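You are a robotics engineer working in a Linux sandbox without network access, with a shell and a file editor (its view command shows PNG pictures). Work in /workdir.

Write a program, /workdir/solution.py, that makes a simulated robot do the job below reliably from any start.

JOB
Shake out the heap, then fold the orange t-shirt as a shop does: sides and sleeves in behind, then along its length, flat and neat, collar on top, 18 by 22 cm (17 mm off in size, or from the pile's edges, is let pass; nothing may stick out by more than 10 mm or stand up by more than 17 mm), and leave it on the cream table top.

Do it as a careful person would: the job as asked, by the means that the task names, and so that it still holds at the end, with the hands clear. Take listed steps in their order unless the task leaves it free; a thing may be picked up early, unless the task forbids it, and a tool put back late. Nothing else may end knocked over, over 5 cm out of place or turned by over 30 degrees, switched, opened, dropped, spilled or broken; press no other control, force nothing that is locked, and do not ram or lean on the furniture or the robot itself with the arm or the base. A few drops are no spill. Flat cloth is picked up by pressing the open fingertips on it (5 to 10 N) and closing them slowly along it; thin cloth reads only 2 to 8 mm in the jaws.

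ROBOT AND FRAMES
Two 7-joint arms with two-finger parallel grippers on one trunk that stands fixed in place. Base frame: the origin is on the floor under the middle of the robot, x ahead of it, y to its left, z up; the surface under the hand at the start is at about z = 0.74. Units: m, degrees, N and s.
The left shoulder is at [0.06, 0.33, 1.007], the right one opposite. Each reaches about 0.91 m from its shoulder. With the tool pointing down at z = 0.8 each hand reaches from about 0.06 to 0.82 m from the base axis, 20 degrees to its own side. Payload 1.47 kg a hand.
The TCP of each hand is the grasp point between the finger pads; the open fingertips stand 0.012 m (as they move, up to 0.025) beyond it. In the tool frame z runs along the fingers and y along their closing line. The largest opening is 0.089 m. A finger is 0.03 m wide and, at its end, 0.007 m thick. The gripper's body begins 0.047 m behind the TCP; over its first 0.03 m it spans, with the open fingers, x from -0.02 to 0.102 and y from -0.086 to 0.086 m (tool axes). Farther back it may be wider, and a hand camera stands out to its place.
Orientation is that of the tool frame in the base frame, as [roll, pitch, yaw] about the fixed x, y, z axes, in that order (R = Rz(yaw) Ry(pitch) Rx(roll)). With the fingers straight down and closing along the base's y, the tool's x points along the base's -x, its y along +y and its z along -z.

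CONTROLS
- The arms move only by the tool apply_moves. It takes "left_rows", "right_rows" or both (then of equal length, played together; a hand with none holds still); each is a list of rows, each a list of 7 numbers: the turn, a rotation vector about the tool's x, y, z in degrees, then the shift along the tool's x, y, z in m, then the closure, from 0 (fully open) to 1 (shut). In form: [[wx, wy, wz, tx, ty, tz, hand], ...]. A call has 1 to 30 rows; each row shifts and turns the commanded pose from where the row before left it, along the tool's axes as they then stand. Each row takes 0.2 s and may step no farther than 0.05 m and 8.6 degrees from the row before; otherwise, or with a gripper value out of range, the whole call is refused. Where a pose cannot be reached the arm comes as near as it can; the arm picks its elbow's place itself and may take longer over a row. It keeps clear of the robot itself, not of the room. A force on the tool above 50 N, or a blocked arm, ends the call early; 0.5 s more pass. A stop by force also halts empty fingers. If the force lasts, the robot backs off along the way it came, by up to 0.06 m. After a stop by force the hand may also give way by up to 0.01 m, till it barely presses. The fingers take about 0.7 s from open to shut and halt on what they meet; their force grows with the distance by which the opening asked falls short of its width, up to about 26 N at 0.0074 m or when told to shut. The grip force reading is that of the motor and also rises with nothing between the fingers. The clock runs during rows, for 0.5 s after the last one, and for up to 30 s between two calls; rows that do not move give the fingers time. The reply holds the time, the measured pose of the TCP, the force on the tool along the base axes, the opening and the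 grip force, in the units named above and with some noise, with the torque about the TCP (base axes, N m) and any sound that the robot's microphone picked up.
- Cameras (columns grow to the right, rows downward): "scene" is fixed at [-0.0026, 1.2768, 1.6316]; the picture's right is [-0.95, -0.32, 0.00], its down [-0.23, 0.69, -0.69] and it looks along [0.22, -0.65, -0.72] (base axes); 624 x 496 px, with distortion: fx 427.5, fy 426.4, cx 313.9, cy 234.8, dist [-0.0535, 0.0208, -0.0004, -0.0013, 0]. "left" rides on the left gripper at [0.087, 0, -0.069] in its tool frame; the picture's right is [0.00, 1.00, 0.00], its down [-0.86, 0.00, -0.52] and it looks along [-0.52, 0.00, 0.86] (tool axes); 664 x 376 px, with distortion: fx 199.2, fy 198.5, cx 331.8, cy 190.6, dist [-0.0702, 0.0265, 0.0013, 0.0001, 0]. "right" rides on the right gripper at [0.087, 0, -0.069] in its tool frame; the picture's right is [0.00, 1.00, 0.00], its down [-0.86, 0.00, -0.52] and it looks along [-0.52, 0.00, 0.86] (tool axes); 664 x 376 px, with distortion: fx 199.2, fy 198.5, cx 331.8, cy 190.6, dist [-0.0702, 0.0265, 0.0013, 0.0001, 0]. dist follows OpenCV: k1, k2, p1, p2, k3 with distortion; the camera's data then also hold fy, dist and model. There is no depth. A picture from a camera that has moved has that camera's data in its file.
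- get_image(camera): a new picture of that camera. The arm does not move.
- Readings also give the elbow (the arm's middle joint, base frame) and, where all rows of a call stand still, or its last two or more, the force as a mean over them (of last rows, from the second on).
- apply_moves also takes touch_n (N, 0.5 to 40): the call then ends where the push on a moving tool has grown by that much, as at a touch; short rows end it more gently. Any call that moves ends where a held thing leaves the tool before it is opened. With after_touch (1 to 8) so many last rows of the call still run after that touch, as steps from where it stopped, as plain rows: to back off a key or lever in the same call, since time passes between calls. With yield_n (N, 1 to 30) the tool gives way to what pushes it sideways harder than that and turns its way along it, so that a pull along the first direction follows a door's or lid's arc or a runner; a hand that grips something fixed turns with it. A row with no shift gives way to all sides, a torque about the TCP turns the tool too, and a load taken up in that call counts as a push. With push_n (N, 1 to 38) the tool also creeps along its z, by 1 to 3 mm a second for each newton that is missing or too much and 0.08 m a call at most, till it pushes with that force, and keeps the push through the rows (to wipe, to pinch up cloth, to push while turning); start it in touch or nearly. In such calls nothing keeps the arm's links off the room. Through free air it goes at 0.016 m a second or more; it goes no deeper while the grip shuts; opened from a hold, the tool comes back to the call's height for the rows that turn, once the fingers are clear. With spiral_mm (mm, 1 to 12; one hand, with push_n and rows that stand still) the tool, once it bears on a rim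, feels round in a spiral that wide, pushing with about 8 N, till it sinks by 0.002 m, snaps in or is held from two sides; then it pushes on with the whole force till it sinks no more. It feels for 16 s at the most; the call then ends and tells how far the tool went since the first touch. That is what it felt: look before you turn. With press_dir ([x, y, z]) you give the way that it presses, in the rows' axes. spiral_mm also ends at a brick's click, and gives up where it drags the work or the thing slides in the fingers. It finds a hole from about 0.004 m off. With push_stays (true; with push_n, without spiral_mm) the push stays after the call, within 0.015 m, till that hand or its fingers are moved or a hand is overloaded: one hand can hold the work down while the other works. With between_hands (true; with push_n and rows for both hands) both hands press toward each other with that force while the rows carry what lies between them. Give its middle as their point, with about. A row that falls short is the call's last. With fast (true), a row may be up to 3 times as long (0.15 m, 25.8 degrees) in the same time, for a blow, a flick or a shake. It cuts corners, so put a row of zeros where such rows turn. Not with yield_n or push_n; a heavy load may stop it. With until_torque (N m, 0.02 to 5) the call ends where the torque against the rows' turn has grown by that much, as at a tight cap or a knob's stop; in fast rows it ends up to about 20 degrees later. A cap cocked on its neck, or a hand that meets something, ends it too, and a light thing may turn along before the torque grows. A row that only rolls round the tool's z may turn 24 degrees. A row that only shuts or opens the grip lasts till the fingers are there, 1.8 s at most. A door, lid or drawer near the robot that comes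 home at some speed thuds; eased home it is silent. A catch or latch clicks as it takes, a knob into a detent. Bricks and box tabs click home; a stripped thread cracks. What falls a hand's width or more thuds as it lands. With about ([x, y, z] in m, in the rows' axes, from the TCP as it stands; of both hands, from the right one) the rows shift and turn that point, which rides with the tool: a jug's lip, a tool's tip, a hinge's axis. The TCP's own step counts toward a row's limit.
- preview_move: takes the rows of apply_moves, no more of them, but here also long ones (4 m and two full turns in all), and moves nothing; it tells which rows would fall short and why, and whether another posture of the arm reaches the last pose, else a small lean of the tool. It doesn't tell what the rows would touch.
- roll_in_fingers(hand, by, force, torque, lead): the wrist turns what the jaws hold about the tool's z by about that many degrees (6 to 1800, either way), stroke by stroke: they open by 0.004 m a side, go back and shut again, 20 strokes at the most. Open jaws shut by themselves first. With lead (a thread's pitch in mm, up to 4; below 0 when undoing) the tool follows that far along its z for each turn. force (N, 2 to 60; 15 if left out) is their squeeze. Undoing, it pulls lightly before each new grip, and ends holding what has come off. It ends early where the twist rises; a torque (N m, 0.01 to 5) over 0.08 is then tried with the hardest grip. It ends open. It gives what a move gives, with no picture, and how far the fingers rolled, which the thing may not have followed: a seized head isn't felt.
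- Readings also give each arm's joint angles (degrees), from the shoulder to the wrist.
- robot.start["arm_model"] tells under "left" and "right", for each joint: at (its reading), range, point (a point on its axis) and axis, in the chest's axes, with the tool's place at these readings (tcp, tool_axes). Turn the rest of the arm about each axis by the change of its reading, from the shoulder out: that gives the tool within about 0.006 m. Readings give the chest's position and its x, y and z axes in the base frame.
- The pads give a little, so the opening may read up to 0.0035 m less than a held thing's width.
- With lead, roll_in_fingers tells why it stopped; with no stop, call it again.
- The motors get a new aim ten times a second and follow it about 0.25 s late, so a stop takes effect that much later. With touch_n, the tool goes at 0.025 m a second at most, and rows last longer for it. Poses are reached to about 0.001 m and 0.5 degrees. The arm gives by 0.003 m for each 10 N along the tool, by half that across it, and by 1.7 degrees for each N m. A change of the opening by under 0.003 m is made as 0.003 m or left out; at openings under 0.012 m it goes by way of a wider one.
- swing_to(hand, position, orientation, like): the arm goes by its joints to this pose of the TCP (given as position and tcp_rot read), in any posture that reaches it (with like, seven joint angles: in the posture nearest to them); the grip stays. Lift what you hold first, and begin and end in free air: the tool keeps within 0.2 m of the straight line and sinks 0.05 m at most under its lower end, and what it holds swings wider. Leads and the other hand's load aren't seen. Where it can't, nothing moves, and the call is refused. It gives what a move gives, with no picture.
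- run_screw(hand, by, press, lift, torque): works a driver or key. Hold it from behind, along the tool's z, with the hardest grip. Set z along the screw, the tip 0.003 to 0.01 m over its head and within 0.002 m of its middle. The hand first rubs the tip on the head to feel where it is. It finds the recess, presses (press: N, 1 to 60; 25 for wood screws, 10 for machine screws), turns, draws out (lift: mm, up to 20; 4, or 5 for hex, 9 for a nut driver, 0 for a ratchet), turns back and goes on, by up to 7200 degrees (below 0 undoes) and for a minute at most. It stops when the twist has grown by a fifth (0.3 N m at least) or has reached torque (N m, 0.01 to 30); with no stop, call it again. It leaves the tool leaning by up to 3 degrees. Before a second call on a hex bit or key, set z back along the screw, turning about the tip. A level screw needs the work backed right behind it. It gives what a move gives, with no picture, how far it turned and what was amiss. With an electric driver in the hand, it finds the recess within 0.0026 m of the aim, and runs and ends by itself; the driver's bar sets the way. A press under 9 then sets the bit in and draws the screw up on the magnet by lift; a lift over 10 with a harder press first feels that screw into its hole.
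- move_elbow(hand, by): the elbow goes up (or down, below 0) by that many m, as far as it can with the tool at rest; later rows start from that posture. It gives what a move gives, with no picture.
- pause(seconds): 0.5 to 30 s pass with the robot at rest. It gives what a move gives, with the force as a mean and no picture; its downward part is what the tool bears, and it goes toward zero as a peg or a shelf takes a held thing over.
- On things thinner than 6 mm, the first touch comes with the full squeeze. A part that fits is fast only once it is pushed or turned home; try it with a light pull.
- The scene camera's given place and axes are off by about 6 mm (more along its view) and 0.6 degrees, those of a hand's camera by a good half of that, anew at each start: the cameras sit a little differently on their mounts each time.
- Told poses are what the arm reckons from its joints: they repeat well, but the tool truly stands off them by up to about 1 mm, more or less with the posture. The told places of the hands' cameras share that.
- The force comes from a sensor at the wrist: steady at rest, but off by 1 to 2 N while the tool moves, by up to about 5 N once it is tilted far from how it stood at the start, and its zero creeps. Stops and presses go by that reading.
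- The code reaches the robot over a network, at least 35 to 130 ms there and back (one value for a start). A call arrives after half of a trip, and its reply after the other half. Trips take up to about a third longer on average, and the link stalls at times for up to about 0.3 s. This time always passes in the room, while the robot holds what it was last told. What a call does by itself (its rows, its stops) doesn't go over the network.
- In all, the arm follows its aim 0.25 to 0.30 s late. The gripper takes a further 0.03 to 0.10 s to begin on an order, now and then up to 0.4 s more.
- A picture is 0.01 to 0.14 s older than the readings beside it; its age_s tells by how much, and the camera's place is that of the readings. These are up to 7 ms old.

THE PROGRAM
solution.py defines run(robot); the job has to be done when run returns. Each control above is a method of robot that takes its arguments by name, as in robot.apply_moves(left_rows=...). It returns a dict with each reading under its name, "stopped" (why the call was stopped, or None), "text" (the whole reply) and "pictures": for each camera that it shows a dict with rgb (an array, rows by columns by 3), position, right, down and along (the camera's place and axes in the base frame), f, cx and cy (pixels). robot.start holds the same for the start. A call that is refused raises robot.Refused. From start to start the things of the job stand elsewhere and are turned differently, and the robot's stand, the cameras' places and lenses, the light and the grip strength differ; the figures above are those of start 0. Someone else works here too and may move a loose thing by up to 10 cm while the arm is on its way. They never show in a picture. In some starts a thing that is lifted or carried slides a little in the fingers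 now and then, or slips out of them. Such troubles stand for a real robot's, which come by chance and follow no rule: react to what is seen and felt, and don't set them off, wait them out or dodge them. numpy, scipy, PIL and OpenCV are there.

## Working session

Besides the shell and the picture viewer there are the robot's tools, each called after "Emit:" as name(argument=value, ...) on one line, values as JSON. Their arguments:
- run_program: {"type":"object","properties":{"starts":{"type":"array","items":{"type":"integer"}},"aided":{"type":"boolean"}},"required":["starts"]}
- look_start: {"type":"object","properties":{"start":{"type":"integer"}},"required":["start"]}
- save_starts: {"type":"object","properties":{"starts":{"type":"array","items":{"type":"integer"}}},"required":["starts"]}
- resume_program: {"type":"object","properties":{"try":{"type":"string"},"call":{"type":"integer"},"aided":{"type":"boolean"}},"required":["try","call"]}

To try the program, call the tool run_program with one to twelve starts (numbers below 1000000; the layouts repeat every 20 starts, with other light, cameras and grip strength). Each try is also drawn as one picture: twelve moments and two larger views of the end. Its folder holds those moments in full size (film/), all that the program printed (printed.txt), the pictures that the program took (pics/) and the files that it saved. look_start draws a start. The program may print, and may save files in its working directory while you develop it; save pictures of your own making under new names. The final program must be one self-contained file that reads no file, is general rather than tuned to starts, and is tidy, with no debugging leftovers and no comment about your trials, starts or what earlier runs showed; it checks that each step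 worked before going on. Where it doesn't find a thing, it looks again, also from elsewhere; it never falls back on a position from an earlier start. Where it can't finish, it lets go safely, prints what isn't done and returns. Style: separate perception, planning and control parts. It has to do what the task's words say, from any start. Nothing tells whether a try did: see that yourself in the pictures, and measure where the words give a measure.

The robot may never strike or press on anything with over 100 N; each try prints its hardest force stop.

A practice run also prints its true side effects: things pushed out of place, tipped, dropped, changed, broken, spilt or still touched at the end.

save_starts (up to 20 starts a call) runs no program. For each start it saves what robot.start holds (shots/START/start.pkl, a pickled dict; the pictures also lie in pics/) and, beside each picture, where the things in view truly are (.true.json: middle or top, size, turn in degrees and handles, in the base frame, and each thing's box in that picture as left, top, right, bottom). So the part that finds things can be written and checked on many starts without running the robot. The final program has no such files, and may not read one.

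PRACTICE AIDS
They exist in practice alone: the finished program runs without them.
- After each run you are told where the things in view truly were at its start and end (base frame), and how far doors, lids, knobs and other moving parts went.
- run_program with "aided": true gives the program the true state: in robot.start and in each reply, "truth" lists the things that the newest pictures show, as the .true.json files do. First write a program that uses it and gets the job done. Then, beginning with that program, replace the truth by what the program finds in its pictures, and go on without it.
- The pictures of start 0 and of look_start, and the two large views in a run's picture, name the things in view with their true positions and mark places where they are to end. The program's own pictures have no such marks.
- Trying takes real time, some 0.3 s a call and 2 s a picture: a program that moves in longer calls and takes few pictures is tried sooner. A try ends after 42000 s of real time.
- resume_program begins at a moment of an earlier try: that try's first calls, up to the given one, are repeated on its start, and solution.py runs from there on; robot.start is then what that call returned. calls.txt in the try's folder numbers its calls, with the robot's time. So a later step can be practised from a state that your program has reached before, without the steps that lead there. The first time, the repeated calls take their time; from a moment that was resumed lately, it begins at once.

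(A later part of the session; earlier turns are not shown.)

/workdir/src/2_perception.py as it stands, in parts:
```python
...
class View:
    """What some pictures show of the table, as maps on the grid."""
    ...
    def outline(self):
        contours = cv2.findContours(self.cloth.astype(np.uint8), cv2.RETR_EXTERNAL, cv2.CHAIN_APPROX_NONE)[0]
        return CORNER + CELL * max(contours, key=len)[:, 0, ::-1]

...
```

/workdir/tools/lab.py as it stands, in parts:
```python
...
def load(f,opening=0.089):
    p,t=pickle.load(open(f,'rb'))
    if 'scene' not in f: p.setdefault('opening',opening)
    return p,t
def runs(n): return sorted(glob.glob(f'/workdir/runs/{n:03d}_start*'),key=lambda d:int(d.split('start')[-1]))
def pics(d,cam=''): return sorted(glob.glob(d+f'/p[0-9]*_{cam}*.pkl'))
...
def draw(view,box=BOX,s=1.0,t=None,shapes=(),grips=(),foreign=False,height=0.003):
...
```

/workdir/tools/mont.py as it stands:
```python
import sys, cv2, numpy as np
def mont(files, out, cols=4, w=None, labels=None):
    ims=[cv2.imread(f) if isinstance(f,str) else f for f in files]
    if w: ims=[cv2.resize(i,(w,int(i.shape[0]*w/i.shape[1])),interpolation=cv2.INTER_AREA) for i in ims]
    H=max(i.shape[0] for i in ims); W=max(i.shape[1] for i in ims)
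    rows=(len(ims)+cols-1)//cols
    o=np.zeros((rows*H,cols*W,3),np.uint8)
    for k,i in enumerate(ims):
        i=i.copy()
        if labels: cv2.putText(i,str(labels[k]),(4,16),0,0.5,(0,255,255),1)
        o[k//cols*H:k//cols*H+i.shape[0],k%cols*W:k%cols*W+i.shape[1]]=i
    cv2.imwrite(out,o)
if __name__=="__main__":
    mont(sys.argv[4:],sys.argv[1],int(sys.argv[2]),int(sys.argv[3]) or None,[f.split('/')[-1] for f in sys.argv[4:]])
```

```bash
cd /workdir && cat src/4_control.py
```

```text
# ---------------------------------------------------------------------------------------------
# Control
# ---------------------------------------------------------------------------------------------

GAPE = 0.05
UPRIGHT = (0, 0)
PARK = dict(left=dict(xy=(0.35, 0.72), z=0.3, facing=60, lean=UPRIGHT, width=OPEN),
            right=dict(xy=(0.3, -0.25), z=0.3, facing=30, lean=UPRIGHT, width=OPEN))


class Moved(Mishap):
    """The shirt no longer lies where it was seen."""


class Motion:
    """A chain of straight legs for one or both hands, played in as few calls as possible."""

    def __init__(self, arms, fast):
        self.arms, self.fast = arms, fast
        self.paths = {hand: [arms.aim[hand]] for hand in HANDS}
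        self.moving = set()

    def to(self, step=0.045, rows=1, **changes):
        """Adds a leg. A hand's change holds fields of its Pose, a shift `by` or a `turn`."""
        scale, goals = 2.8 if self.fast else 1.0, {}
        for hand in HANDS:
            start = goal = self.paths[hand][-1]
            if hand in changes:
                change = {name: np.asarray(value, float) for name, value in changes[hand].items()}
                shift, turn = change.pop("by", np.zeros(3)), change.pop("turn", 0)
                goal = replace(start, **change)
                goal = replace(goal, xy=goal.xy + shift[:2], z=goal.z + shift[2], facing=goal.facing + turn)
                goal = leaned_to_reach(hand, goal)
                self.moving.add(hand)
            angle = np.hypot(goal.facing - start.facing, length(goal.lean - start.lean))
            rows = max(rows, length(goal.position - start.position) / (step * scale), angle / (7.4 * scale))
            goals[hand] = goal
        rows = int(np.ceil(rows - 1e-6))
        for hand, goal in goals.items():
            start = self.paths[hand][-1]
            self.paths[hand] += [start.toward(goal, k / rows) for k in range(1, rows + 1)]
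        return self

    def all(self, hands, step=0.045, rows=1, **change):
        return self.to(step, rows, **{hand: change for hand in hands})

    def dwell(self, hands):
        """Gives the fingers a moment."""
        return self.all(hands, turn=0.7).all(hands, turn=-0.7)

    def attempt(self, **options):
        """Plays the legs and returns whether every hand came to their end."""
        paths = {hand: self.paths[hand][1:] for hand in HANDS if hand in self.moving}
        return self.arms.play(paths, dict(options, fast=True) if self.fast else options)

    def run(self, **options):
        if not self.attempt(**options):
            raise Mishap(self.arms.reading["stopped"] or "a hand fell short of its aim")


class Arms:
    """The robot, with each hand's last aim."""

    def __init__(self, robot):
        self.robot, self.reading = robot, robot.start
        self.aim = {hand: self.measured(hand, OPEN if self.opening(hand) > 0.02 else 0.0) for hand in HANDS}

    @property
    def elapsed(self):
        return self.reading["clock"] - self.robot.start["clock"]

    def opening(self, hand):
        return self.reading[hand + "_width"]

    def holds(self, hand):
        return self.aim[hand].width < 0.001 and self.opening(hand) > 0.0013

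    def measured(self, hand, width):
        position = np.array(self.reading[hand + "_position"], float)
        rotation = Rotation.from_euler("xyz", self.reading[hand + "_tcp_rot"], degrees=True)
        along = rotation.apply([0, 0, 1])
        lean = direction(along[:2]) * np.degrees(np.arccos(np.clip(-along[2], -1, 1)))
        upright = Rotation.from_rotvec([-lean[1], lean[0], 0], degrees=True) * rotation
        facing = nearest_turn(heading(upright.apply([1, 0, 0])), bearing(hand, position[:2]))
        tip = position + FINGERTIP * along
        return Pose(tip[:2], tip[2] - TABLE_Z, facing, lean, width)

    def motion(self, fast=False):
        return Motion(self, fast)

    def rows(self, hand, path):
        rows, here = [], self.measured(hand, 0.0)
        for pose in path:
            back = here.rotation.inv()
            rows.append([float(v) for v in (*(back * pose.rotation).as_rotvec(degrees=True),
                                            *back.apply(pose.position - here.position),
                                            np.clip(1 - pose.width / OPEN, 0, 1))])
            here = pose
        return rows

    def play(self, paths, options):
        for first in range(0, len(next(iter(paths.values()))), 30):
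            parts = {hand: path[first:first + 30] for hand, path in paths.items()}
            rows = {hand + "_rows": self.rows(hand, part) for hand, part in parts.items()}
            try:
                self.reading = self.robot.apply_moves(**rows, **options)
            except self.robot.Refused as refusal:
                self.aim = {hand: self.measured(hand, self.aim[hand].width) for hand in HANDS}
                raise Mishap(f"a move was refused: {refusal}")
            if not all([self.follow(hand, part) for hand, part in parts.items()]) or self.reading["stopped"]:
                return False
        return True

    def follow(self, hand, path):
        """Sets the hand's aim to where it came along a path, and returns whether that is the path's end."""
        here = self.measured(hand, 0.0)

        def gap(pose):
            return length(pose.position - here.position) + (pose.rotation.inv() * here.rotation).magnitude() / 10

        arrived = gap(path[-1]) < 0.02
        reached = path[-1] if arrived else min([self.aim[hand], *path], key=gap)
        self.aim[hand] = reached if gap(reached) < 0.004 else replace(
            here, facing=nearest_turn(here.facing, reached.facing), width=reached.width)
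        return arrived

    def picture(self, camera):
        picture = dict(self.robot.get_image(camera=camera)["pictures"][camera])
        if camera in HANDS:
            picture["opening"] = self.opening(camera)
        return picture


def park(arms, hand):
    if length(arms.aim[hand].xy - PARK[hand]["xy"]) > 0.02:
        arms.motion(fast=True).to(**{hand: PARK[hand]}).run()


def look(arms, hand, centre, facing, height):
    """A picture from above a place, or from as near to it as the hand gets."""
    reach = np.clip(radius(hand, centre), 0.3, 0.66)
    xy = BASE[hand][:2] + reach * unit(bearing(hand, centre)) - 0.02 * unit(facing)
    arms.motion(fast=True).to(**{hand: dict(xy=xy, z=height - 0.11, facing=facing, lean=10 * unit(facing), width=OPEN)}
                              ).attempt()
    return arms.picture(hand)


def survey(arms, centre, height):
    """Two pictures from opposite sides, in which the errors of the camera's mount cancel."""
    park(arms, "right")
    facings = (90, -90) if arms.aim["left"].facing > 0 else (-90, 90)
    return [look(arms, "left", centre, facing, height) for facing in facings]


def check_hold(arms, hands):
    empty = [hand for hand in hands if not arms.holds(hand)]
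    if empty:
        raise Mishap(f"the {empty[0]} hand holds no cloth")


def pinch(arms, grips, view=None):
    """Presses the open fingertips down across the edge and sweeps the outer one in to the inner one."""
    motion = arms.motion(fast=True)
    for hand, grip in grips.items():
        motion.to(**{hand: dict(xy=grip.point - GAPE / 2 * grip.inward, z=0.12, facing=grip.facing,
                                lean=grip.lean, width=GAPE)})
    motion.run()
    if view and not all(View([arms.picture(hand)]).agrees_with(view, grip.edge) for hand, grip in grips.items()):
        raise Moved("the shirt has moved")
    arms.motion().all(grips, z=0.003).run()
    closing = {hand: dict(xy=grip.point, width=0) for hand, grip in grips.items()}
    arms.motion().all(grips, rows=2).to(rows=4, **closing).dwell(grips).run(push_n=7)
    check_hold(arms, grips)


def release(arms, ways, sweep=0.025):
    """Opens each hand away from the cloth, so that the inner finger strokes the pinched edge flat."""
    def moved(far, up, **change):
        return {hand: dict(by=(*(far * way), up), **change) for hand, way in ways.items()}

    motion = arms.motion().to(rows=2, **moved(0.018, 0, width=0.04)).dwell(ways)
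    motion.to(rows=2, **moved(sweep, 0.004)).all(ways, by=(0, 0, 0.09)).run()


def let_go(arms):
    """Puts down whatever the hands still hold, over the free part of the table, and lifts them clear."""
    for hand, spot in (("right", (0.40, 0.10)), ("left", (0.42, 0.42))):
        motion = arms.motion()
        if arms.holds(hand) and arms.aim[hand].z > 0.16:
            motion.to(**{hand: dict(xy=spot, lean=UPRIGHT)}).to(**{hand: dict(z=0.04, lean=UPRIGHT)})
        if arms.aim[hand].width < 0.02:
            motion.to(rows=2, **{hand: dict(width=GAPE)}).dwell([hand])
        motion.to(**{hand: dict(z=max(motion.paths[hand][-1].z, 0.15))}).attempt()


def shake(arms, hands, way):
    motion = arms.motion(fast=True)
    for stroke in (0.12, -0.12) * 2:
        motion.all(hands, by=(*(stroke * way), 0)).all(hands)
    motion.run()
    check_hold(arms, hands)


def hang(arms, laying, ahead, above, laid=0.0, **change):
    """The hands' aims when so much of the hanging cloth has been laid."""
    hanging = {hand: max(laying.depths[hand] - laid, 0) for hand in HANDS}
    return {hand: dict(xy=laying.ends[hand] + (hanging[hand] + ahead) * laying.way, z=hanging[hand] + above,
                       lean=UPRIGHT, **change) for hand in HANDS}


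def lift(arms, laying):
    turn = laying.turn_from({hand: arms.aim[hand].xy for hand in HANDS})
    arms.motion().all(HANDS, by=(0, 0, 0.1)).to(**hang(arms, laying, -0.14, 0.04, turn=turn)).run()
    check_hold(arms, HANDS)


def lay(arms, laying):
    """Sets the hanging cloth's lower edge down and draws the rest flat toward the robot."""
    motion = arms.motion()
    for laid in (0, *sorted(laying.depths.values())):
        motion.to(**hang(arms, laying, 0.02, 0.015, laid))
    motion.to(rows=2, **hang(arms, laying, 0, 0.008, laid=1)).run()
    middle = (laying.ends["left"] + laying.ends["right"]) / 2 + 0.15 * laying.way
    closing = {hand: unit(arms.aim[hand].facing + 90) for hand in HANDS}
    release(arms, {hand: way * np.sign(way @ (laying.ends[hand] - middle)) for hand, way in closing.items()})


def lay_by_side(arms, view, plan):
    pinch(arms, plan.grips, view)
    lift(arms, plan.laying)
    if not plan.by_sleeve:
        shake(arms, HANDS, plan.laying.way)
    lay(arms, plan.laying)


def spread(arms):
    """Lifts the cloth by the two tips held, draws it taut, shakes it and lays it out."""
    span = length(arms.aim["left"].xy - arms.aim["right"].xy) - 0.01
    lift(arms, spread_laying(span))
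    arms.motion().to(left=dict(by=(0, max(0.51 - span, 0.005), 0))).attempt(touch_n=2.0)
    laying = spread_laying(length(arms.aim["left"].xy - arms.aim["right"].xy) - 0.012)
    arms.motion().to(**hang(arms, laying, -0.14, 0.04)).run()
    shake(arms, HANDS, laying.way)
    lay(arms, laying)


def shake_out(arms, view, grip):
    """Shakes the shirt out by one tip, trails it over the table, and spreads it by that tip and the farthest."""
    pinch(arms, dict(left=grip), view)
    arms.motion().to(left=dict(z=0.24)).to(left=dict(xy=(0.42, 0.2), z=0.54, facing=0, lean=UPRIGHT)).run()
    shake(arms, ["left"], unit(0))
    arms.motion().to(left=dict(xy=(0.40, 0.08))).to(left=dict(xy=(0.40, 0.60), z=0.036, lean=UPRIGHT)
                                                    ).to(rows=2, left=dict(xy=(0.40, 0.64), z=0.021)).run()
    check_hold(arms, ["left"])
    trailing = View([look(arms, "right", (0.40, 0.22), -10, 0.42)])
    pinch(arms, dict(right=plan_second_grip(trailing, arms.aim["left"].xy)))
    spread(arms)


def carry(arms, waypoints, way_back):
    """Takes both hands along waypoints. If one loses the cloth, the other puts it back where it lay."""
    motion = arms.motion()
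    for waypoint in waypoints:
        motion.to(**waypoint)
    if motion.attempt() and all(map(arms.holds, HANDS)):
        return
    holding = [hand for hand in HANDS if arms.holds(hand)]
    if holding:
        motion = arms.motion().all(HANDS, by=(0, 0, 0.03))
        motion.to(**{hand: dict(xy=grip.point, z=0.012 if hand in holding else 0.06, lean=grip.lean)
                     for hand, grip in way_back.items()}).run()
        release(arms, {hand: -grip.inward for hand, grip in way_back.items()})
    raise Mishap("the cloth slipped during a fold")


def fold_side(arms, view, grips, targets, heights):
    pinch(arms, grips, view)
    arc = [{hand: dict(xy=grip.point + (1 - np.cos(t)) / 2 * (targets[hand] - grip.point), lean=UPRIGHT,
                       z=heights[hand] * min(1, 2 * t / np.pi) + 0.4 * np.sin(t) * length(targets[hand] - grip.point))
            for hand, grip in grips.items()} for t in np.linspace(0, np.pi, 11)[1:]]
    carry(arms, arc[:6], grips)
    carry(arms, arc[6:], grips)
    release(arms, {hand: grip.inward for hand, grip in grips.items()}, sweep=0.015)


def slide(arms, frame, goal, at):
    """Presses the right hand's fingertips on the folded shirt and draws it over the table into another frame."""
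    turn = nearest_turn(goal.angle - frame.angle, 0)
    arms.motion(fast=True).to(right=dict(xy=frame.place([at, 0]), z=0.1, facing=nearest_turn(frame.angle, 45),
                                         lean=UPRIGHT, width=OPEN)).run()
    arms.motion().to(right=dict(z=0.006 - fingertip_rise(OPEN))).run()
    arms.motion().to(rows=3, right={}).to(step=0.02, right=dict(xy=goal.place([at, 0]), turn=turn)).run(push_n=4)
    arms.motion().to(right=dict(z=0.1)).run()


def smooth_collar(arms, frame, targets):
    """Lets go, sets the shut fingers behind the pinched edge, and strokes it flat by opening them."""
    way = -frame.axes[0]
    motion = arms.motion().all(HANDS, rows=2, by=(*(0.008 * way), 0.003), width=0.03).dwell(HANDS).all(HANDS, by=(0, 0, 0.05))
    motion.to(rows=2, **{hand: dict(xy=frame.place(targets[hand] + [0.032, 0]), width=0) for hand in HANDS})
    motion.all(HANDS, z=P["smooth"])
    for width in np.linspace(0.014, 0.084, 6):
        motion.all(HANDS, by=(*(0.007 * way), 0), z=P["smooth"] - fingertip_rise(width), width=width)
    motion.dwell(HANDS).all(HANDS, by=(0, 0, 0.09)).run()


def fold_length(arms, view, frame, wary):
    """Draws the strip back from the table's end, then lays its collar end over onto the hem."""
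    grips = shoulder_grips(view, frame)
    targets = plan_length_fold(view, frame, grips)
    pinch(arms, grips, view if wary else None)
    drawn = Frame(frame.place([P["back"], 0]), frame.angle)
    starts = {hand: frame.local(grip.point) for hand, grip in grips.items()}

    def waypoint(frame, share, z):
        return {hand: dict(xy=frame.place(starts[hand] + share * (targets[hand] - starts[hand])), z=z,
                           lean=grip.lean + 250 * P["back"] * max(1 - 2 * share, 0) * frame.axes[0])
                for hand, grip in grips.items()}

    way_back = {hand: replace(grip, edge=grip.edge + P["back"] * frame.axes[0]) for hand, grip in grips.items()}
    carry(arms, [waypoint(drawn, share, z) for share, z in P["arc1"]], way_back)
    frame = follow_hem(view, frame, View([arms.picture(hand) for hand in HANDS], 0.006), drawn)
    NOTE("hem", drawn, frame)
    carry(arms, [waypoint(frame, share, z) for share, z in P["arc2"]], way_back)
    smooth_collar(arms, frame, targets)
    return frame
```

```bash
cd /workdir && cat src/5_job.py dev/spy.py dev/main.py dev/exp10.py tools/build.sh
```

```text
# ---------------------------------------------------------------------------------------------
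# The job
# ---------------------------------------------------------------------------------------------

TIME_ALLOWED, TIME_TO_REDO = 640, 220
LOOKOUTS = [(0.44, 0.28), (0.50, 0.65), (0.50, 0.0)]


class Job:
    """Looks at the shirt, takes the step that its state calls for, and looks again."""

    def __init__(self, arms):
        self.arms = arms
        overview = View([arms.picture("scene")])
        self.centre = overview.centre if overview.found else LOOKOUTS[0]
        self.angle, self.folds = None, ()
        self.lays = self.misses = self.setbacks = 0
        self.wary = True

    def expect(self, frame, *folds):
        """Notes the frame in which a step should have left the shirt, and how many folds it may have now."""
        self.centre = frame.place([SHAPES[folds[0]][:, 0].max() / 2, 0]) if frame else LOOKOUTS[0]
        self.angle, self.folds = frame and frame.angle, folds

    def find(self):
        folds = max(self.folds, default=0)
        view = View(survey(self.arms, self.centre, (0.5, 0.48, 0.43, 0.32)[folds]), (0.003, 0.004, 0.005, 0.01)[folds])
        for lookout in LOOKOUTS:
            if view.whole:
                break
            view = View(survey(self.arms, view.centre if view.found else lookout, 0.54))
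        if not view.found:
            raise Mishap("the shirt is not in sight")
        self.centre = view.centre
        return view

    def fold_on(self, view):
        """Makes the next fold if the shirt lies ready for it, and returns whether it did."""
        slack = min(1 + 0.15 * max(self.lays - 3, 0) + 0.25 * self.setbacks, 1.8)
        for folds in (count for count in self.folds if count < 3 and not view.shows_print):
            frame = fit_shape(view, SHAPES[folds], self.angle)[0]
            NOTE("fold?", folds, frame, slack, lies_as(view, frame, folds, slack), MISSES(view, frame, folds))
            if not lies_as(view, frame, folds, slack):
                continue
            if folds < 2 and can_fold_sides(view, frame, (1, -1)[folds:]):
                fold_side(self.arms, view if self.wary else None, *plan_side_fold(view, frame, (1, -1)[folds]))
                self.expect(frame, folds + 1, folds)
                return True
            if folds == 2 and can_fold_length(frame):
                self.expect(fold_length(self.arms, view, frame, self.wary), 3)
                return True
            if folds == 2:
                slide(self.arms, frame, LENGTH_FOLD_PLACE, at=0.06)
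                self.expect(LENGTH_FOLD_PLACE, 2)
                return True
        return False

    def lay_out(self, view):
        """Brings the shirt a step nearer to lying flat on its face."""
        check = view if self.wary else None
        self.setbacks += max(self.folds, default=0) > 0
        self.folds = ()
        frames = [fit_shape(view, PATTERN, angle)[0] for angle in dict.fromkeys([self.angle, None]) if view.area > 0.055]
        for frame in frames if self.lays < 7 and self.misses < 2 else ():
            side_lay, diagonal = plan_side_lay(view, frame), plan_diagonal(view, frame)
            if side_lay:
                NOTE("side lay", side_lay.by_sleeve, frame, side_lay.goal)
                lay_by_side(self.arms, check, side_lay)
                self.expect(side_lay.goal, 0)
            elif diagonal:
                NOTE("diagonal", frame)
                pinch(self.arms, diagonal, check)
                spread(self.arms)
                self.expect(None)
            else:
                continue
            self.lays += 1
            return
        NOTE("shake out", frames, view.area, self.misses)
        shake_out(self.arms, check, plan_first_grip(view, frames[-1] if frames else None, self.misses))
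        self.expect(None)
        self.lays = 0

    def work(self):
        """Works until the shirt is folded or the time is up. Returns what is still amiss, if anything."""
        amiss = "the shirt has not been found"
        while self.arms.elapsed < TIME_ALLOWED and self.misses < 10:
            try:
                view = self.find()
                amiss = flaw_of_pile(view) if self.folds == (3,) else "the shirt is not folded"
                NOTE("state", self.folds, round(view.area, 4), view.shows_print, amiss)
                if not amiss or (self.folds == (3,) and self.arms.elapsed > TIME_ALLOWED - TIME_TO_REDO):
                    break
                if not self.fold_on(view):
                    self.lay_out(view)
                self.wary, self.misses = True, 0
            except Moved:
                NOTE("moved")
                self.wary = False
            except Mishap as mishap:
                print(f"Trying again: {mishap}.")
                NOTE("mishap", mishap)
                self.wary, self.misses = True, self.misses + 1
                let_go(self.arms)
        return amiss


def run(robot):
    arms = Arms(robot)
    try:
        amiss = Job(arms).work()
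        for hand in HANDS:
            park(arms, hand)
    except Mishap as mishap:
        amiss = f"the arms could not be cleared, as {mishap}"
    print(f"Not done: {amiss}." if amiss else "The shirt is folded and lies on the table.")


import os, sys, time, pickle, json
P = dict(over=0.003, back=0.08, smooth=0.016,
         arc1=[(0, 0.02), (0.03, 0.05), (0.12, 0.09), (0.3, 0.135), (0.5, 0.16), (0.7, 0.152)], arc2=[(0.82, 0.13), (0.92, 0.09), (0.98, 0.055), (1, 0.018)])
def MISSES(view, frame, folds):
    lines = dict(hem=HEM_LINE*[1, 0.8], collar=COLLAR_LINE)
    for side, is_open in ((1, folds < 1), (-1, folds < 2)):
        for k, l in (dict(seam=SEAM_LINE, slv=SLEEVE_LINE, sh=SHOULDER_LINE) if is_open else dict(fold=np.array([(0.02, 0.09), (0.39, 0.09)]))).items():
            lines[k+'+-'[side < 0]] = l*[1, side]
    return ' '.join(f'{k}{1000*view.miss(frame, l):.0f}' for k, l in lines.items())+f' exc{1000*view.excess(frame, SHAPES[folds]):.0f}'
LOG = None; COUNT = {}
def NOTE(*a):
    if LOG: print('##', *a, file=LOG)
    COUNT[a[0]] = COUNT.get(a[0], 0)+1
    if COUNT.get('mishap', 0) > 5 or COUNT.get('shake out', 0) > 4 or (a[0] == 'state' and a[1] == (3,) and a[-1]): raise TimeoutError
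class Spy:
    """Development only: logs calls, truth and pictures."""
    def __init__(s, robot, limit=1e9, scene=False):
        global LOG
        s.robot, s.start, s.Refused, s.t0, s.limit, s.scene = robot, robot.start, robot.Refused, time.time(), limit, scene
        LOG = s.log = open('log.txt', 'w', buffering=1); s.clock = robot.start['clock']; s.n = 0; s.truth = None; s.last = robot.start
        s.keep(robot.start)
    def keep(s, r):
        for t in r.get('truth') or []:
            if 'shirt' in t['name']: s.truth = t
    def say(s, *a): print(*a, file=s.log)
    def __getattr__(s, name):
        def call(**kw):
            if time.time()-s.t0 > s.limit: raise TimeoutError
            t = time.time(); r = getattr(s.robot, name)(**kw); s.n += 1; s.keep(r)
            if name == 'get_image':
                p = dict(r['pictures'][kw['camera']])
                if kw['camera'] in HANDS: p['opening'] = s.last[kw['camera']+'_width']
                pickle.dump((p, s.truth if r.get('truth') else None), open(f"p{s.n:03d}_{kw['camera']}.pkl", 'wb'))
                s.say(f"{s.n} pic {kw['camera']}", *([s.truth['own_corners'], s.truth['neck'], s.truth['top_z'], s.truth['lies_open']] if r.get('truth') and s.truth else []))
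            elif 'clock' in r:
                hs = [h for h in HANDS if h+'_rows' in kw or kw.get('hand') == h]
                s.say(f"{s.n} {name[:5]} {len(kw.get(hs[0]+'_rows', [])) if hs else ''}r {time.time()-t:.0f}/{r['clock']-s.clock:.1f} t{r['clock']}",
                      *[f"{h[0]}{np.round(r[h+'_position'],3).tolist()} F{r[h+'_force'][2]} w{r[h+'_width']*1000:.1f} q{np.round(r[h+'_joint angles']).astype(int).tolist()} e{np.round(r[h+'_elbow'],2).tolist()}".replace(', ', ',') for h in hs], (r['stopped'] or '')[:90],
                      *[l[:300] for l in r['text'].split('\n') if not l.startswith(('left_', 'right_', 'left joints', 'right joints', 'clock', 'chest', 'truth', 'pictures', 'stopped'))])
                s.clock = r['clock']; s.last = r
                if s.scene and any(r[h+'_width'] < 0.015 and r[h+'_position'][2] > 0.9 for h in hs): s.get_image(camera='scene')
            return r
        return call
def start_number():
    return int(os.getcwd().split('start')[-1].split('_')[0])
def run_number():
    return int(os.getcwd().split('/')[-1][:3])


job_run = run
def run(robot):
    spy = Spy(robot, LIMIT)
    try: job_run(spy)
    except TimeoutError: spy.say('timeout')
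    else: spy.get_image(camera='scene')
LIMIT = 165*60


def swing(a, hand, pose):
    s = 1 if hand == 'right' else -1; b = bearing(hand, pose.xy); r = radius(hand, pose.xy)
    like = [s*b, 150*r-50, 0, 210-170*r-100*pose.z, 0, 40+140*pose.z, -s*(pose.facing-b)]
    try: a.reading = a.robot.swing_to(hand=hand, position=pose.position.tolist(), orientation=pose.rotation.as_euler('xyz', degrees=True).tolist(), like=[float(v) for v in like])
    except a.robot.Refused as e: a.robot.say('refused', e); return
    a.aim[hand] = replace(pose, width=a.aim[hand].width); a.robot.say('   like', np.round(like))
def PS(xy, z, f, lean=(0, 0)): return Pose(np.array(xy, float), z, f, np.array(lean, float), OPEN)
def run(robot):
    spy = Spy(robot, 20*60); a = Arms(spy)
    swing(a, 'right', PS((0.3, -0.25), 0.3, 30))
    swing(a, 'left', PS((0.44, 0.30), 0.39, 90, (0, 10)))
    swing(a, 'left', PS((0.44, 0.30), 0.39, -90, (0, -10)))
    for f, y in ((75, 0.46), (-105, 0.46), (0, 0.54)):
        swing(a, 'left', PS((0.30, y), 0.14, f))
        a.motion().to(left=dict(z=0.006, width=0.05)).attempt()
        a.motion().to(step=0.01, left=dict(xy=(0.16, y))).attempt()
        a.motion().to(left=dict(xy=(0.3, y), z=0.14)).attempt()
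    swing(a, 'left', PS((0.66, 0.36), 0.16, 75))
    swing(a, 'right', PS((0.52, 0.08), 0.16, 75))
    a.motion().to(**{h: dict(xy=xy, z=0.46) for h, xy in zip(HANDS, ((0.57, 0.43), (0.54, 0.11)))}).attempt()
    a.motion().to(**{h: dict(xy=xy, z=0.45) for h, xy in zip(HANDS, ((0.72, 0.41), (0.69, 0.09)))}).attempt()
    a.motion().to(**{h: dict(xy=xy, z=0.01, lean=(0, 0)) for h, xy in zip(HANDS, ((0.28, 0.46), (0.28, 0.13)))}).attempt()
    a.motion().all(HANDS, by=(-0.043, 0.01, 0)).attempt()
    a.motion().all(HANDS, by=(0, 0, 0.1)).attempt()
    for h in HANDS: a.reading = spy.move_elbow(hand=h, by=0.2)
    a.motion(True).to(right=PARK['right']).attempt()
    look(a, 'left', (0.44, 0.3), -90, 0.5); a.reading = spy.move_elbow(hand='left', by=0.2)
    look(a, 'left', (0.44, 0.3), 90, 0.5); a.reading = spy.move_elbow(hand='left', by=0.2)
#!/bin/bash
cd /workdir; cat "$@" > solution.py; echo "BUILT = $(date +%s)" >> solution.py; python3 -m py_compile solution.py && echo built
```

```bash
cd /workdir && ls runs | tail -30; cat tmp/v.py; cat tools/fin.py tools/sum.py tools/states.py tools/sub.py tools/lab.py tools/fake.py tools/dry2.py tools/kin.py tools/stereo.py; nproc
```

```text
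014_start2
015_start2
016_start2
017_start14
018_start2
019_start2
020_start2
021_start2
022_start2
023_start2
024_start2
025_start0
025_start1
025_start10
025_start12
025_start17
025_start2
025_start3
025_start4
025_start5
025_start7
025_start8
025_start9
026_start0
026_start10
026_start12
026_start2
026_start5
026_start9
027_start7
exec(open('/workdir/tools/lab.py').read())
ims=[];lab=[]
for n in map(int,sys.argv[1:]):
  for d in runs(n):
    L=[load(f) for f in pics(d,'left')[-2:]]; ps=[l[0] for l in L]; t=L[-1][1]
    c=t['centre']; box=(max(c[0]-0.15,0.14),max(c[0]-0.15,0.14)+0.3,c[1]-0.15,c[1]+0.15)
    v=View(ps,0.012); r=cv2.minAreaRect(v.outline.astype(np.float32)); print(d,r)
    for p in ps:
        w=View([p],0.012); im=draw(w,box,3.2,None,[cv2.boxPoints(r),np.array(t['corners'])[:,:2]],height=0.012); ims.append(im); lab.append(d.split('/')[-1])
mont(ims,'/workdir/tmp/a.png',2,None,lab)
exec(open('/workdir/tools/top.py').read()); import stereo
ims=[];lab=[]
for n in sys.argv[1:]:
  for d in runs(int(n)):
    L=[pickle.load(open(f,'rb')) for f in pics(d,'left')[-2:]]; ps=[l[0] for l in L]; t=L[-1][1]
    H,C,G=stereo.relief(ps,t['centre'],0.15,levels=np.arange(-0.012,0.056,0.001))
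    ims.append(stereo.show(H,C,ps[0],G,1.6)); lab.append(d.split('/')[-1]+f" top {t['top_z']}"); print(d,t)
mont(ims,'/workdir/tmp/b.png',1 if len(ims)<3 else 2,None,lab)
import sys,glob,re
for d in sorted(glob.glob(f'/workdir/runs/{int(sys.argv[1]):03d}_start*'),key=lambda d:int(d.split('start')[-1])):
    if len(sys.argv)>2 and d.split('start')[-1] not in sys.argv[2:]: continue
    out=[]; n=t=0; real=0
    for l in open(d+'/log.txt'):
        m=re.match(r'(\d+) apply \d*r (\d+)/\S+ t(\S+)',l)
        if m: n,t=int(m[1]),float(m[3]); real+=int(m[2])
        elif l.startswith('## '):
            w=l[3:].split()
            if w[0]=='state': continue
            if w[0]=='fold?': out.append(f"F{w[1]}{'+' if ' True ' in l else '-'}@{n}")
            elif w[0]=='side': out.append(('slv' if w[2]=='True' else 'sho')+f'@{n}')
            elif w[0]=='mishap': out.append(f"!{' '.join(w[1:4])}@{n}")
            elif w[0]=='pile': out.append(' '.join(w))
            elif w[0]!='hem': out.append(w[0]+f'@{n}')
    print(d.split('start')[-1],f't{t:.0f} real{real/60:.0f}m:',' '.join(out))
"""Montage of every survey of a run: python3 tools/states.py run [starts...]"""
exec(open('/workdir/tools/lab.py').read())
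import re
ims=[];lab=[];COLS=int(os.environ.get('COLS',8)); S=float(os.environ.get('S',0.48))
for d in runs(int(sys.argv[1])):
    no=d.split('start')[-1]
    if len(sys.argv)>2 and no not in sys.argv[2:]: continue
    lines=open(d+'/log.txt').read().split('\n'); last=[]
    for i,l in enumerate(lines):
        m=re.match(r'(\d+) pic left',l)
        if m: last.append(int(m[1]))
        if l.startswith('## state'):
            nxt=' '.join(''.join(x[3:].split()[:3])[:13] for x in lines[i+1:i+4] if x.startswith('## '))
            nxt=nxt.replace('Frame','').replace('sidelay','').replace('fold?','F').replace('(origin=','').replace('(o','').replace('(','')
            L=[load(d+f'/p{k:03d}_left.pkl') for k in last[-2:]]
            class V: pictures=[l[0] for l in L]
            ims.append(draw(V,box=(0.14,0.84,-0.15,0.68),s=S,t=L[-1][1])); lab.append(f'{no}@{last[-1]} {nxt}')
    while len(ims)%COLS: ims.append(np.zeros_like(ims[0])); lab.append('')
mont(ims,'/workdir/tmp/a.png',COLS,None,lab)
def sub(f,a,b):
    s=open(f).read(); assert s.count(a)==1,(f,s.count(a),a); open(f,'w').write(s.replace(a,b))
P1,P2,P3,P4,P5=['/workdir/src/'+f for f in ('1_geometry.py','2_perception.py','3_planning.py','4_control.py','5_job.py')]
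import sys,glob,pickle,json,os; sys.path[:0]=['/workdir','/workdir/tools']
import numpy as np, cv2
for f in sorted(glob.glob('/workdir/src/[123]_*.py')): exec(open(f).read())
from mont import mont
def load(f,opening=0.089):
    p,t=pickle.load(open(f,'rb'))
    if 'scene' not in f: p.setdefault('opening',opening)
    return p,t
def runs(n): return sorted(glob.glob(f'/workdir/runs/{n:03d}_start*'),key=lambda d:int(d.split('start')[-1]))
def pics(d,cam=''): return sorted(glob.glob(d+f'/p[0-9]*_{cam}*.pkl'))
BOX=(0.14,0.82,-0.15,0.72)
def px(xy,box=BOX,s=1.0): return ((np.asarray(xy)-[box[0],box[2]])/CELL*s)[...,::-1].round().astype(np.int32)
def draw(view,box=BOX,s=1.0,t=None,shapes=(),grips=(),foreign=False,height=0.003):
    acc=np.zeros((*CELLS,3)); W=np.zeros(CELLS)
    for p in view.pictures:
        rgb,seen=from_above(p,height); w=np.minimum(ndimage.distance_transform_edt(seen),10)*(1e-3 if W.any() else 1)
        acc+=w[...,None]*rgb[...,::-1]*(170/np.percentile(rgb[seen].max(1),60)); W+=w
    im=np.clip(acc/np.maximum(W,1e-9)[...,None],0,255).astype(np.uint8)
    if foreign: im[view.to_border<0]=(im[view.to_border<0]*0.5+[60,0,60]).astype(np.uint8)
    a=((np.array([box[0],box[2]])-CORNER)/CELL).round().astype(int); b=((np.array([box[1],box[3]])-CORNER)/CELL).round().astype(int)
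    im=cv2.resize(im[a[0]:b[0],a[1]:b[1]],None,fx=s,fy=s,interpolation=cv2.INTER_AREA if s<1 else cv2.INTER_CUBIC).copy()
    if t:
        for k,q in enumerate(t['own_corners']+[t['neck']]):
            cv2.circle(im,tuple(px(q[:2],box,s).tolist()),3,[(255,0,0),(255,0,0),(0,200,0),(0,200,0),(255,0,255)][k],1)
    for sh in shapes: cv2.polylines(im,[px(sh,box,s)],True,(255,255,0),1)
    for g in grips: cv2.line(im,tuple(px(g.edge,box,s).tolist()),tuple(px(g.point,box,s).tolist()),(0,0,0),2)
    return im
"""Dry run without physics: checks row limits and reach."""
import sys, pickle, json, numpy as np, os
sys.path.insert(0,'/workdir/tools'); import kin
from scipy.spatial.transform import Rotation as Rot
class Fake:
    class Refused(Exception): pass
    def __init__(s,no,truth=None,ik=True):
        s.start=pickle.load(open(f'/workdir/shots/{no}/start.pkl','rb')); s.ik=ik
        s.start['truth']=json.load(open(f'/workdir/shots/{no}/pics/000_scene.true.json'))['things']
        s.cur=dict(s.start); s.q={h:np.array(s.start[h+'_joint angles']) for h in ('left','right')}; s.truth=truth
    def apply_moves(s,fast=False,**kw):
        s.cur=dict(s.cur); k=3 if fast else 1
        for h in ('left','right'):
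            rows=kw.get(h+'_rows')
            if not rows: continue
            assert 1<=len(rows)<=30; n=len(rows)
            p=np.array(s.cur[h+'_position']); r=Rot.from_euler('xyz',s.cur[h+'_tcp_rot'],degrees=True)
            for i,row in enumerate(rows):
                assert np.linalg.norm(row[:3])<=8.6*k and np.linalg.norm(row[3:6])<=0.05*k and 0<=row[6]<=1,row
                p=p+r.apply(row[3:6]); r=r*Rot.from_rotvec(row[:3],degrees=True)
                if s.ik and (i%2==0 or i==n-1):
                    s.q[h],e,a=kin.ik(h,p,r.as_matrix(),s.q[h])
                    if e>0.002 or a>1: print('   !! reach',h,i,p.round(3),round(e,3),round(a,1),s.q[h].round())
            s.cur[h+'_position']=[round(float(v),4) for v in p]; s.cur[h+'_tcp_rot']=list(r.as_euler('xyz',degrees=True)); s.cur[h+'_width']=round(max(0.004,0.089*(1-row[6])),4)
            s.cur[h+'_joint angles']=list(s.q[h].round(1))
        s.cur['clock']=round(s.cur['clock']+0.2*n+0.6,1); s.cur['pictures']={}; s.cur['text']=''
        return s.cur
    def pause(s,seconds): return s.cur
    def get_image(s,camera):
        d=dict(s.cur); d['pictures']={c:s.start['pictures']['left'] for c in ('left','right','scene')}
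        if s.truth: d['truth']=[s.truth]
        return d
"""Dry run of the whole job with canned pictures."""
import sys, os, pickle, glob, numpy as np
sys.path[:0]=['/workdir','/workdir/tools']
from fake import Fake
D='/workdir/tmp/001_start2'; os.makedirs(D,exist_ok=True); os.chdir(D)
import solution as S
def L(r,*n,s=2): return [dict(pickle.load(open(glob.glob(f'/workdir/runs/{r:03d}_start{s}/p{k:03d}_*.pkl')[0],'rb'))[0],opening=0.089) for k in n]
P6=sorted(glob.glob('/workdir/runs/006_start2/p*_left.pkl')); n=[int(os.path.basename(f)[1:4]) for f in P6]
tr=[int(os.path.basename(f)[1:4]) for f in sorted(glob.glob('/workdir/runs/006_start2/p*_right.pkl'))]
seq=[L(6,*n[:2]),L(6,44),L(6,29),L(10,14,16),L(14,13,15),L(16,14,16),L(18,15,17),L(18,25,27),L(23,15,17)]
sv,lk=S.survey,S.look
def survey(a,c,h): sv(a,c,h); return seq.pop(0)
def look(a,hand,*r): p=lk(a,hand,*r); return L(6,tr[0])[0] if hand=='right' else p
S.survey,S.look=survey,look; S.View.agrees_with=lambda *a,**k:True; S.View.whole=True
S.run(Fake(2,ik=len(sys.argv)>1)); print(open('log.txt').read())
import numpy as np, pickle
from scipy.spatial.transform import Rotation as Rot
from scipy.optimize import least_squares
S=pickle.load(open('/workdir/shots/0/start.pkl','rb'))
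def fk(h,q):
    m=S['arm_model'][h]; R=np.eye(3); t=np.zeros(3); pts=[]
    for a,p,ax,qq in zip(m['at'],m['point'],m['axis'],q):
        p=np.array(p); ax=np.array(ax)/np.linalg.norm(ax)
        pts.append(R@p+t+[0,0,1.007])
        r=Rot.from_rotvec(ax*np.radians(qq-a)).as_matrix()
        t=R@(p-r@p)+t; R=R@r
    return R@np.array(m['tcp'])+t+[0,0,1.007], R@np.array(m['tool_axes']).T, pts
def ik(h,p,R,q0=None):
    m=S['arm_model'][h]; rg=np.array(m['range']); q0=np.array(m['at'] if q0 is None else q0,float)
    def f(q):
        a,b,_=fk(h,q); return np.r_[(a-p)*100,Rot.from_matrix(b.T@R).as_rotvec()*30,(q-q0)*1e-4]
    r=least_squares(f,np.clip(q0,rg[:,0]+1e-3,rg[:,1]-1e-3),bounds=(rg[:,0],rg[:,1]),max_nfev=60)
    return r.x,np.linalg.norm(r.fun[:3])/100,np.degrees(np.linalg.norm(r.fun[3:6])/30)
if __name__=='__main__':
    for h in ('left','right'):
        P,R,pts=fk(h,S['arm_model'][h]['at']); print(h,P,[round(np.linalg.norm(pts[i]-pts[j]),4) for i,j in ((0,3),(3,4))], R.T@(P-pts[4]))
    sh=np.array([0.06,-0.33])
    for z in (0.76,0.9,1.05,1.2,1.3):
        for tilt in (-20,0,15,30,45,60,90):
            ok=[]
            q=None
            for r in list(np.arange(0.5,0.1,-0.02))+[None]+list(np.arange(0.5,0.95,0.01)):
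                if r is None: q=None; continue
                R=(Rot.from_euler('z',40,degrees=True)*Rot.from_euler('y',-tilt,degrees=True)*Rot.from_euler('z',-90,degrees=True)*Rot.from_euler('xyz',[180,0,180],degrees=True)).as_matrix()
                q,e,a=ik('right',np.r_[sh+r*np.array([np.cos(.698),np.sin(.698)]),z],R,q)
                if e<1e-3 and a<0.5: ok.append(r)
            print(z,tilt,(round(min(ok),2),round(max(ok),2)) if ok else None)
exec(open('/workdir/tools/top.py').read())
def relief(pictures, centre, half=0.16, step=0.001, levels=np.arange(-0.006,0.062,0.001), win=5):
    ax=np.arange(-half,half,step); G=np.stack(np.meshgrid(centre[0]+ax,centre[1]+ax,indexing='ij'),-1)
    greys=[np.log(np.asarray(p['rgb'],np.float32)[...,:2].mean(2)+8) for p in pictures]
    cost=[]
    for h in levels:
        P=np.dstack([G,np.full(G.shape[:2],TABLE_Z+h)]); vs=[]
        for p,g in zip(pictures,greys):
            u,v=project(p,P); im=cv2.remap(g,u,v,cv2.INTER_CUBIC)
            im=cv2.GaussianBlur(im,(0,0),0.8)-cv2.GaussianBlur(im,(0,0),3)
            vs.append(im/np.sqrt(cv2.GaussianBlur(im*im,(0,0),2)+1e-5))
        vs=np.array(vs); n=len(vs)
        cost.append(cv2.GaussianBlur((vs.sum(0)**2-(vs**2).sum(0))/(n*(n-1)),(0,0),win))
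    cost=np.array(cost); return levels[cost.argmax(0)],cost.max(0),G
def show(H,C,p,G,s=1.6):
    u,v=project(p,np.dstack([G,TABLE_Z+np.where(C>0.2,H,0)])); rgb=cv2.remap(p['rgb'],u,v,cv2.INTER_LINEAR)[...,::-1]
    col=cv2.applyColorMap(np.clip(H/0.05*255,0,255).astype(np.uint8),cv2.COLORMAP_JET); col[C<0.2]=0
    return cv2.resize(np.hstack([rgb,col]),None,fx=s,fy=s)
if __name__=='__main__':
    L=[pickle.load(open(f,'rb')) for f in sys.argv[1:]]; ps=[l[0] for l in L]
    H,C,G=relief(ps,L[0][1]['centre']); cv2.imwrite('/workdir/tmp/a.png',show(H,C,ps[0],G)); print(np.percentile(H[C>0.3],[5,25,50,75,95,99]),L[0][1]['top_z'])
2
```

```bash
cd /workdir && python3 tools/sum.py 025 0 4 8 9
```

```text
0 t591 real152m: shake@5 diagonal@28 sho@48 slv@62 F0-@75 slv@75 F0+@88 F1+@101 F2+@114 F2+@123 !the right hand@129 F2-@135 shake@135 shake@158 sho@185 sho@199 slv@213 F0-@226 slv@226 F0+@239 F1+@252 F2-@265 F1-@265 shake@265 shake@292
4 t289 real87m: shake@5 diagonal@28 sho@48 sho@62 !stopped in row@69 sho@75 slv@89 F0+@102 F1+@115 F2+@128 F2+@137 pile 0.186 0.222 0.008 0.015
8 t295 real100m: shake@5 sho@32 sho@46 F0-@60 slv@60 !a hand fell@69 slv@75 F0-@88 slv@88 F0+@101 F1+@114 F2+@127 F2+@136 pile 0.193 0.217 0.007 0.012
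9 t291 real86m: shake@5 sho@28 sho@42 F0-@56 slv@56 !a hand fell@65 slv@71 F0-@84 slv@84 F0+@97 F1+@110 F2+@123 F2+@132 pile 0.191 0.212 0.01 -0.003
```

```bash
cd /workdir && cat > tmp/v2.py <<'E'
exec(open('/workdir/tools/lab.py').read())
ims=[];lab=[]
for d in runs(int(sys.argv[1])):
    if d.split('start')[-1] not in sys.argv[2:]: continue
    L=[load(f) for f in pics(d,'left')[-2:]]; ps=[l[0] for l in L]; t=L[-1][1]
    c=t['centre']; box=(max(c[0]-0.15,0.14),max(c[0]-0.15,0.14)+0.3,c[1]-0.15,c[1]+0.15)
    v=View(ps,0.012); r=cv2.minAreaRect(v.outline.astype(np.float32)); print(d,r,t)
    for p in ps:
        w=View([p],0.012); im=draw(w,box,2.6,None,[cv2.boxPoints(r),np.array(t['corners'])[:,:2]],height=0.012); ims.append(im); lab.append(d.split('/')[-1])
mont(ims,'/workdir/tmp/a.png',4,None,lab)
E
python3 tmp/v2.py 25 1 4 8 9; ls runs/025_start4 | head -50; cat runs/025_start4/printed.txt | tail -30
```

```text
/workdir/runs/025_start1 ((0.34752947092056274, 0.0761176347732544), (0.22313277423381805, 0.21149103343486786), 75.96372985839844) {'name': 'orange t-shirt', 'centre': [0.357, 0.084, 0.752], 'corners': [[0.223, 0.019, 0.742], [0.425, -0.041, 0.742], [0.467, 0.146, 0.758], [0.291, 0.203, 0.757]], 'top_z': 0.776, 'own_corners': [[0.414, -0.037, 0.742], [0.287, -0.003, 0.751], [0.42, 0.059, 0.762], [0.356, 0.04, 0.745]], 'lies_open': 0.29, 'neck': [0.336, -0.019, 0.751]}
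/workdir/runs/025_start4 ((0.3392191529273987, 0.08919396251440048), (0.22022739052772522, 0.18489468097686768), 72.47444152832031) {'name': 'orange t-shirt', 'centre': [0.344, 0.095, 0.753], 'corners': [[0.227, 0.017, 0.744], [0.395, -0.033, 0.742], [0.454, 0.157, 0.747], [0.288, 0.211, 0.755]], 'top_z': 0.785, 'own_corners': [[0.333, -0.007, 0.751], [0.285, 0.011, 0.754], [0.392, 0.079, 0.759], [0.344, 0.052, 0.745]], 'lies_open': 0.26, 'neck': [0.309, 0.0, 0.747]}
/workdir/runs/025_start8 ((0.3403056859970093, 0.08550047129392624), (0.2155095636844635, 0.19145601987838745), 76.46414184570312) {'name': 'orange t-shirt', 'centre': [0.341, 0.096, 0.755], 'corners': [[0.222, 0.015, 0.746], [0.397, -0.037, 0.75], [0.445, 0.152, 0.754], [0.273, 0.202, 0.762]], 'top_z': 0.788, 'own_corners': [[0.357, -0.013, 0.747], [0.277, 0.017, 0.749], [0.392, 0.08, 0.762], [0.414, 0.101, 0.761]], 'lies_open': 0.27, 'neck': [0.311, 0.002, 0.755]}
/workdir/runs/025_start9 ((0.3252265453338623, 0.05529388040304184), (0.19028447568416595, 0.21012675762176514), 9.65988540649414) {'name': 'orange t-shirt', 'centre': [0.326, 0.065, 0.753], 'corners': [[0.218, 0.141, 0.757], [0.249, -0.05, 0.747], [0.423, -0.03, 0.742], [0.401, 0.168, 0.765]], 'top_z': 0.782, 'own_corners': [[0.357, -0.031, 0.753], [0.31, -0.028, 0.746], [0.331, 0.068, 0.756], [0.368, 0.043, 0.753]], 'lies_open': 0.26, 'neck': [0.328, -0.027, 0.763]}
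calls.txt
film
film.png
log.txt
p001_scene.pkl
p004_left.pkl
p006_left.pkl
p008_left.pkl
p015_right.pkl
p027_left.pkl
p029_left.pkl
p031_left.pkl
p032_right.pkl
p043_left.pkl
p045_left.pkl
p047_left.pkl
p049_left.pkl
p051_left.pkl
p052_right.pkl
p061_left.pkl
p063_left.pkl
p065_left.pkl
p066_right.pkl
p074_left.pkl
p076_left.pkl
p078_left.pkl
p079_right.pkl
p088_left.pkl
p090_left.pkl
p092_left.pkl
p093_right.pkl
p101_left.pkl
p103_left.pkl
p105_left.pkl
p106_right.pkl
p114_left.pkl
p116_left.pkl
p118_left.pkl
p119_right.pkl
p127_left.pkl
p129_left.pkl
p136_left.pkl
p138_left.pkl
p140_left.pkl
p141_right.pkl
p145_left.pkl
p146_right.pkl
p151_left.pkl
p153_left.pkl
p155_scene.pkl
Trying again: stopped in row 3 (right hand): the held thing left the tool; the commanded pose is now the measured one.
The shirt is folded and lies on the table.
```

View /workdir/tmp/a.png

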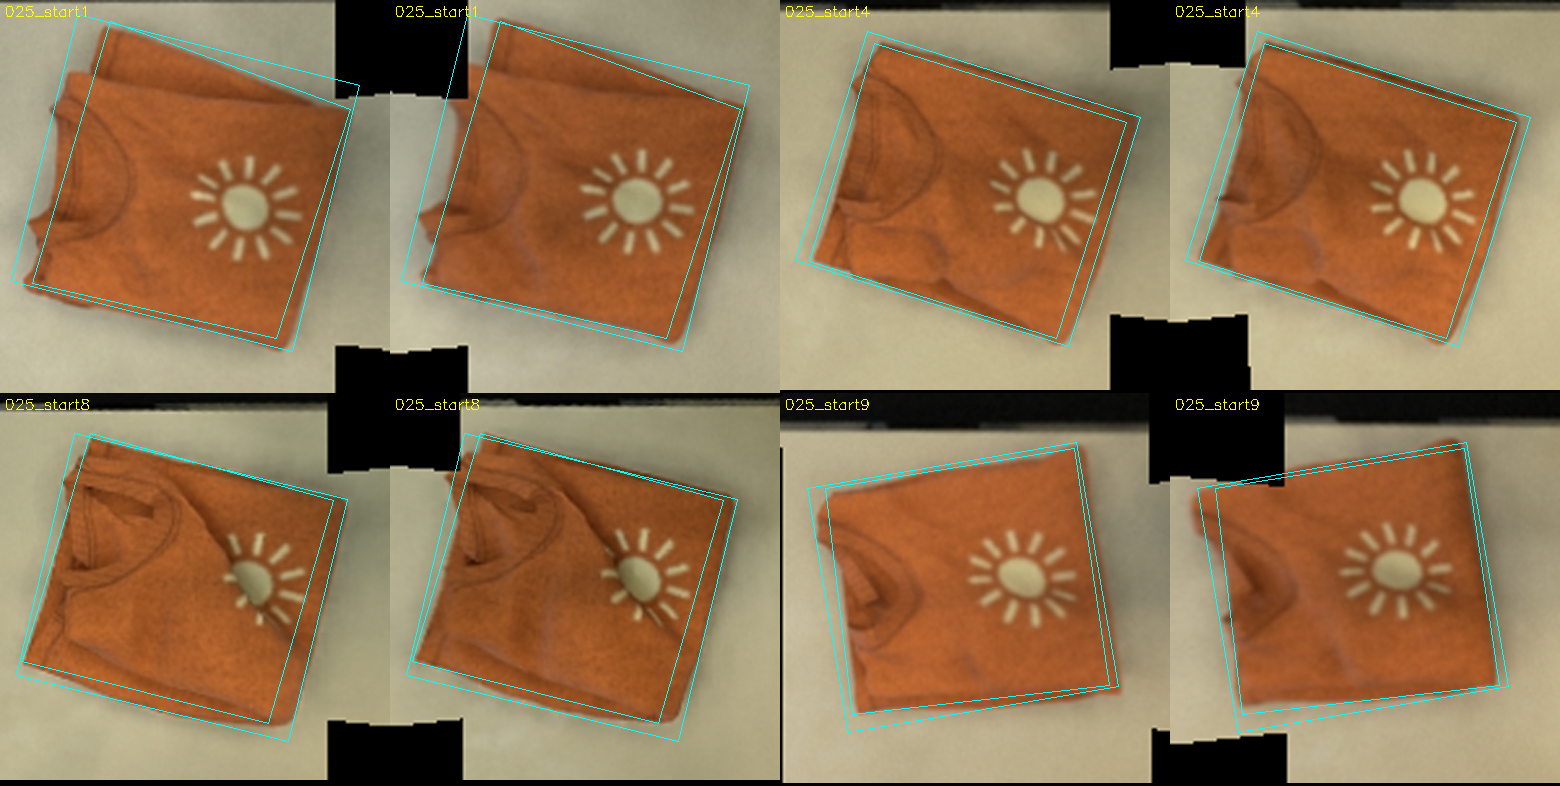

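```bash
cd /workdir && cat tools/top.py; sed -i 's/for n in sys.argv\[1:\]:/for n in sys.argv[1:2]:/; s/^    L=\[pickle/    if len(sys.argv)>2 and d.split("start")[-1] not in sys.argv[2:]: continue\n    L=[pickle/' tools/fin.py && python3 tools/fin.py 25 1 4 8 9 >/dev/null
```

```text
import sys,glob,pickle; sys.path[:0]=['/workdir','/workdir/tools']
import numpy as np, cv2
exec(open('/workdir/dev/base.py').read()); exec(open('/workdir/dev/see.py').read())
exec(open('/workdir/dev/fit.py').read())
from mont import mont
def topview(f,box=(0.12,0.75,-0.1,0.72),s=1.0,truth=True):
    p,t=pickle.load(open(f,'rb')); rgb,seen=from_above(p,0.003,'scene' not in f)
    im=np.clip(rgb[...,::-1]*(170/np.percentile(rgb[seen].max(1),60)),0,255).astype(np.uint8).copy()
    if t and truth:
        for k,q in enumerate(t['own_corners']+[t['neck']]):
            cv2.circle(im,tuple(cell_of(q[:2])[::-1].astype(int)),3,[(255,0,0),(255,0,0),(0,200,0),(0,200,0),(255,0,255)][k],1)
    a=cell_of([box[0],box[2]]).astype(int); b=cell_of([box[1],box[3]]).astype(int)
    return cv2.resize(im[a[0]:b[0],a[1]:b[1]],None,fx=s,fy=s)
def runs(n): return sorted(glob.glob(f'/workdir/runs/{n:03d}_start*'),key=lambda d:int(d.split('start')[-1]))
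def pics(d,cam=''): return sorted(glob.glob(d+f'/p[0-9]*_{cam}*.pkl'))
```

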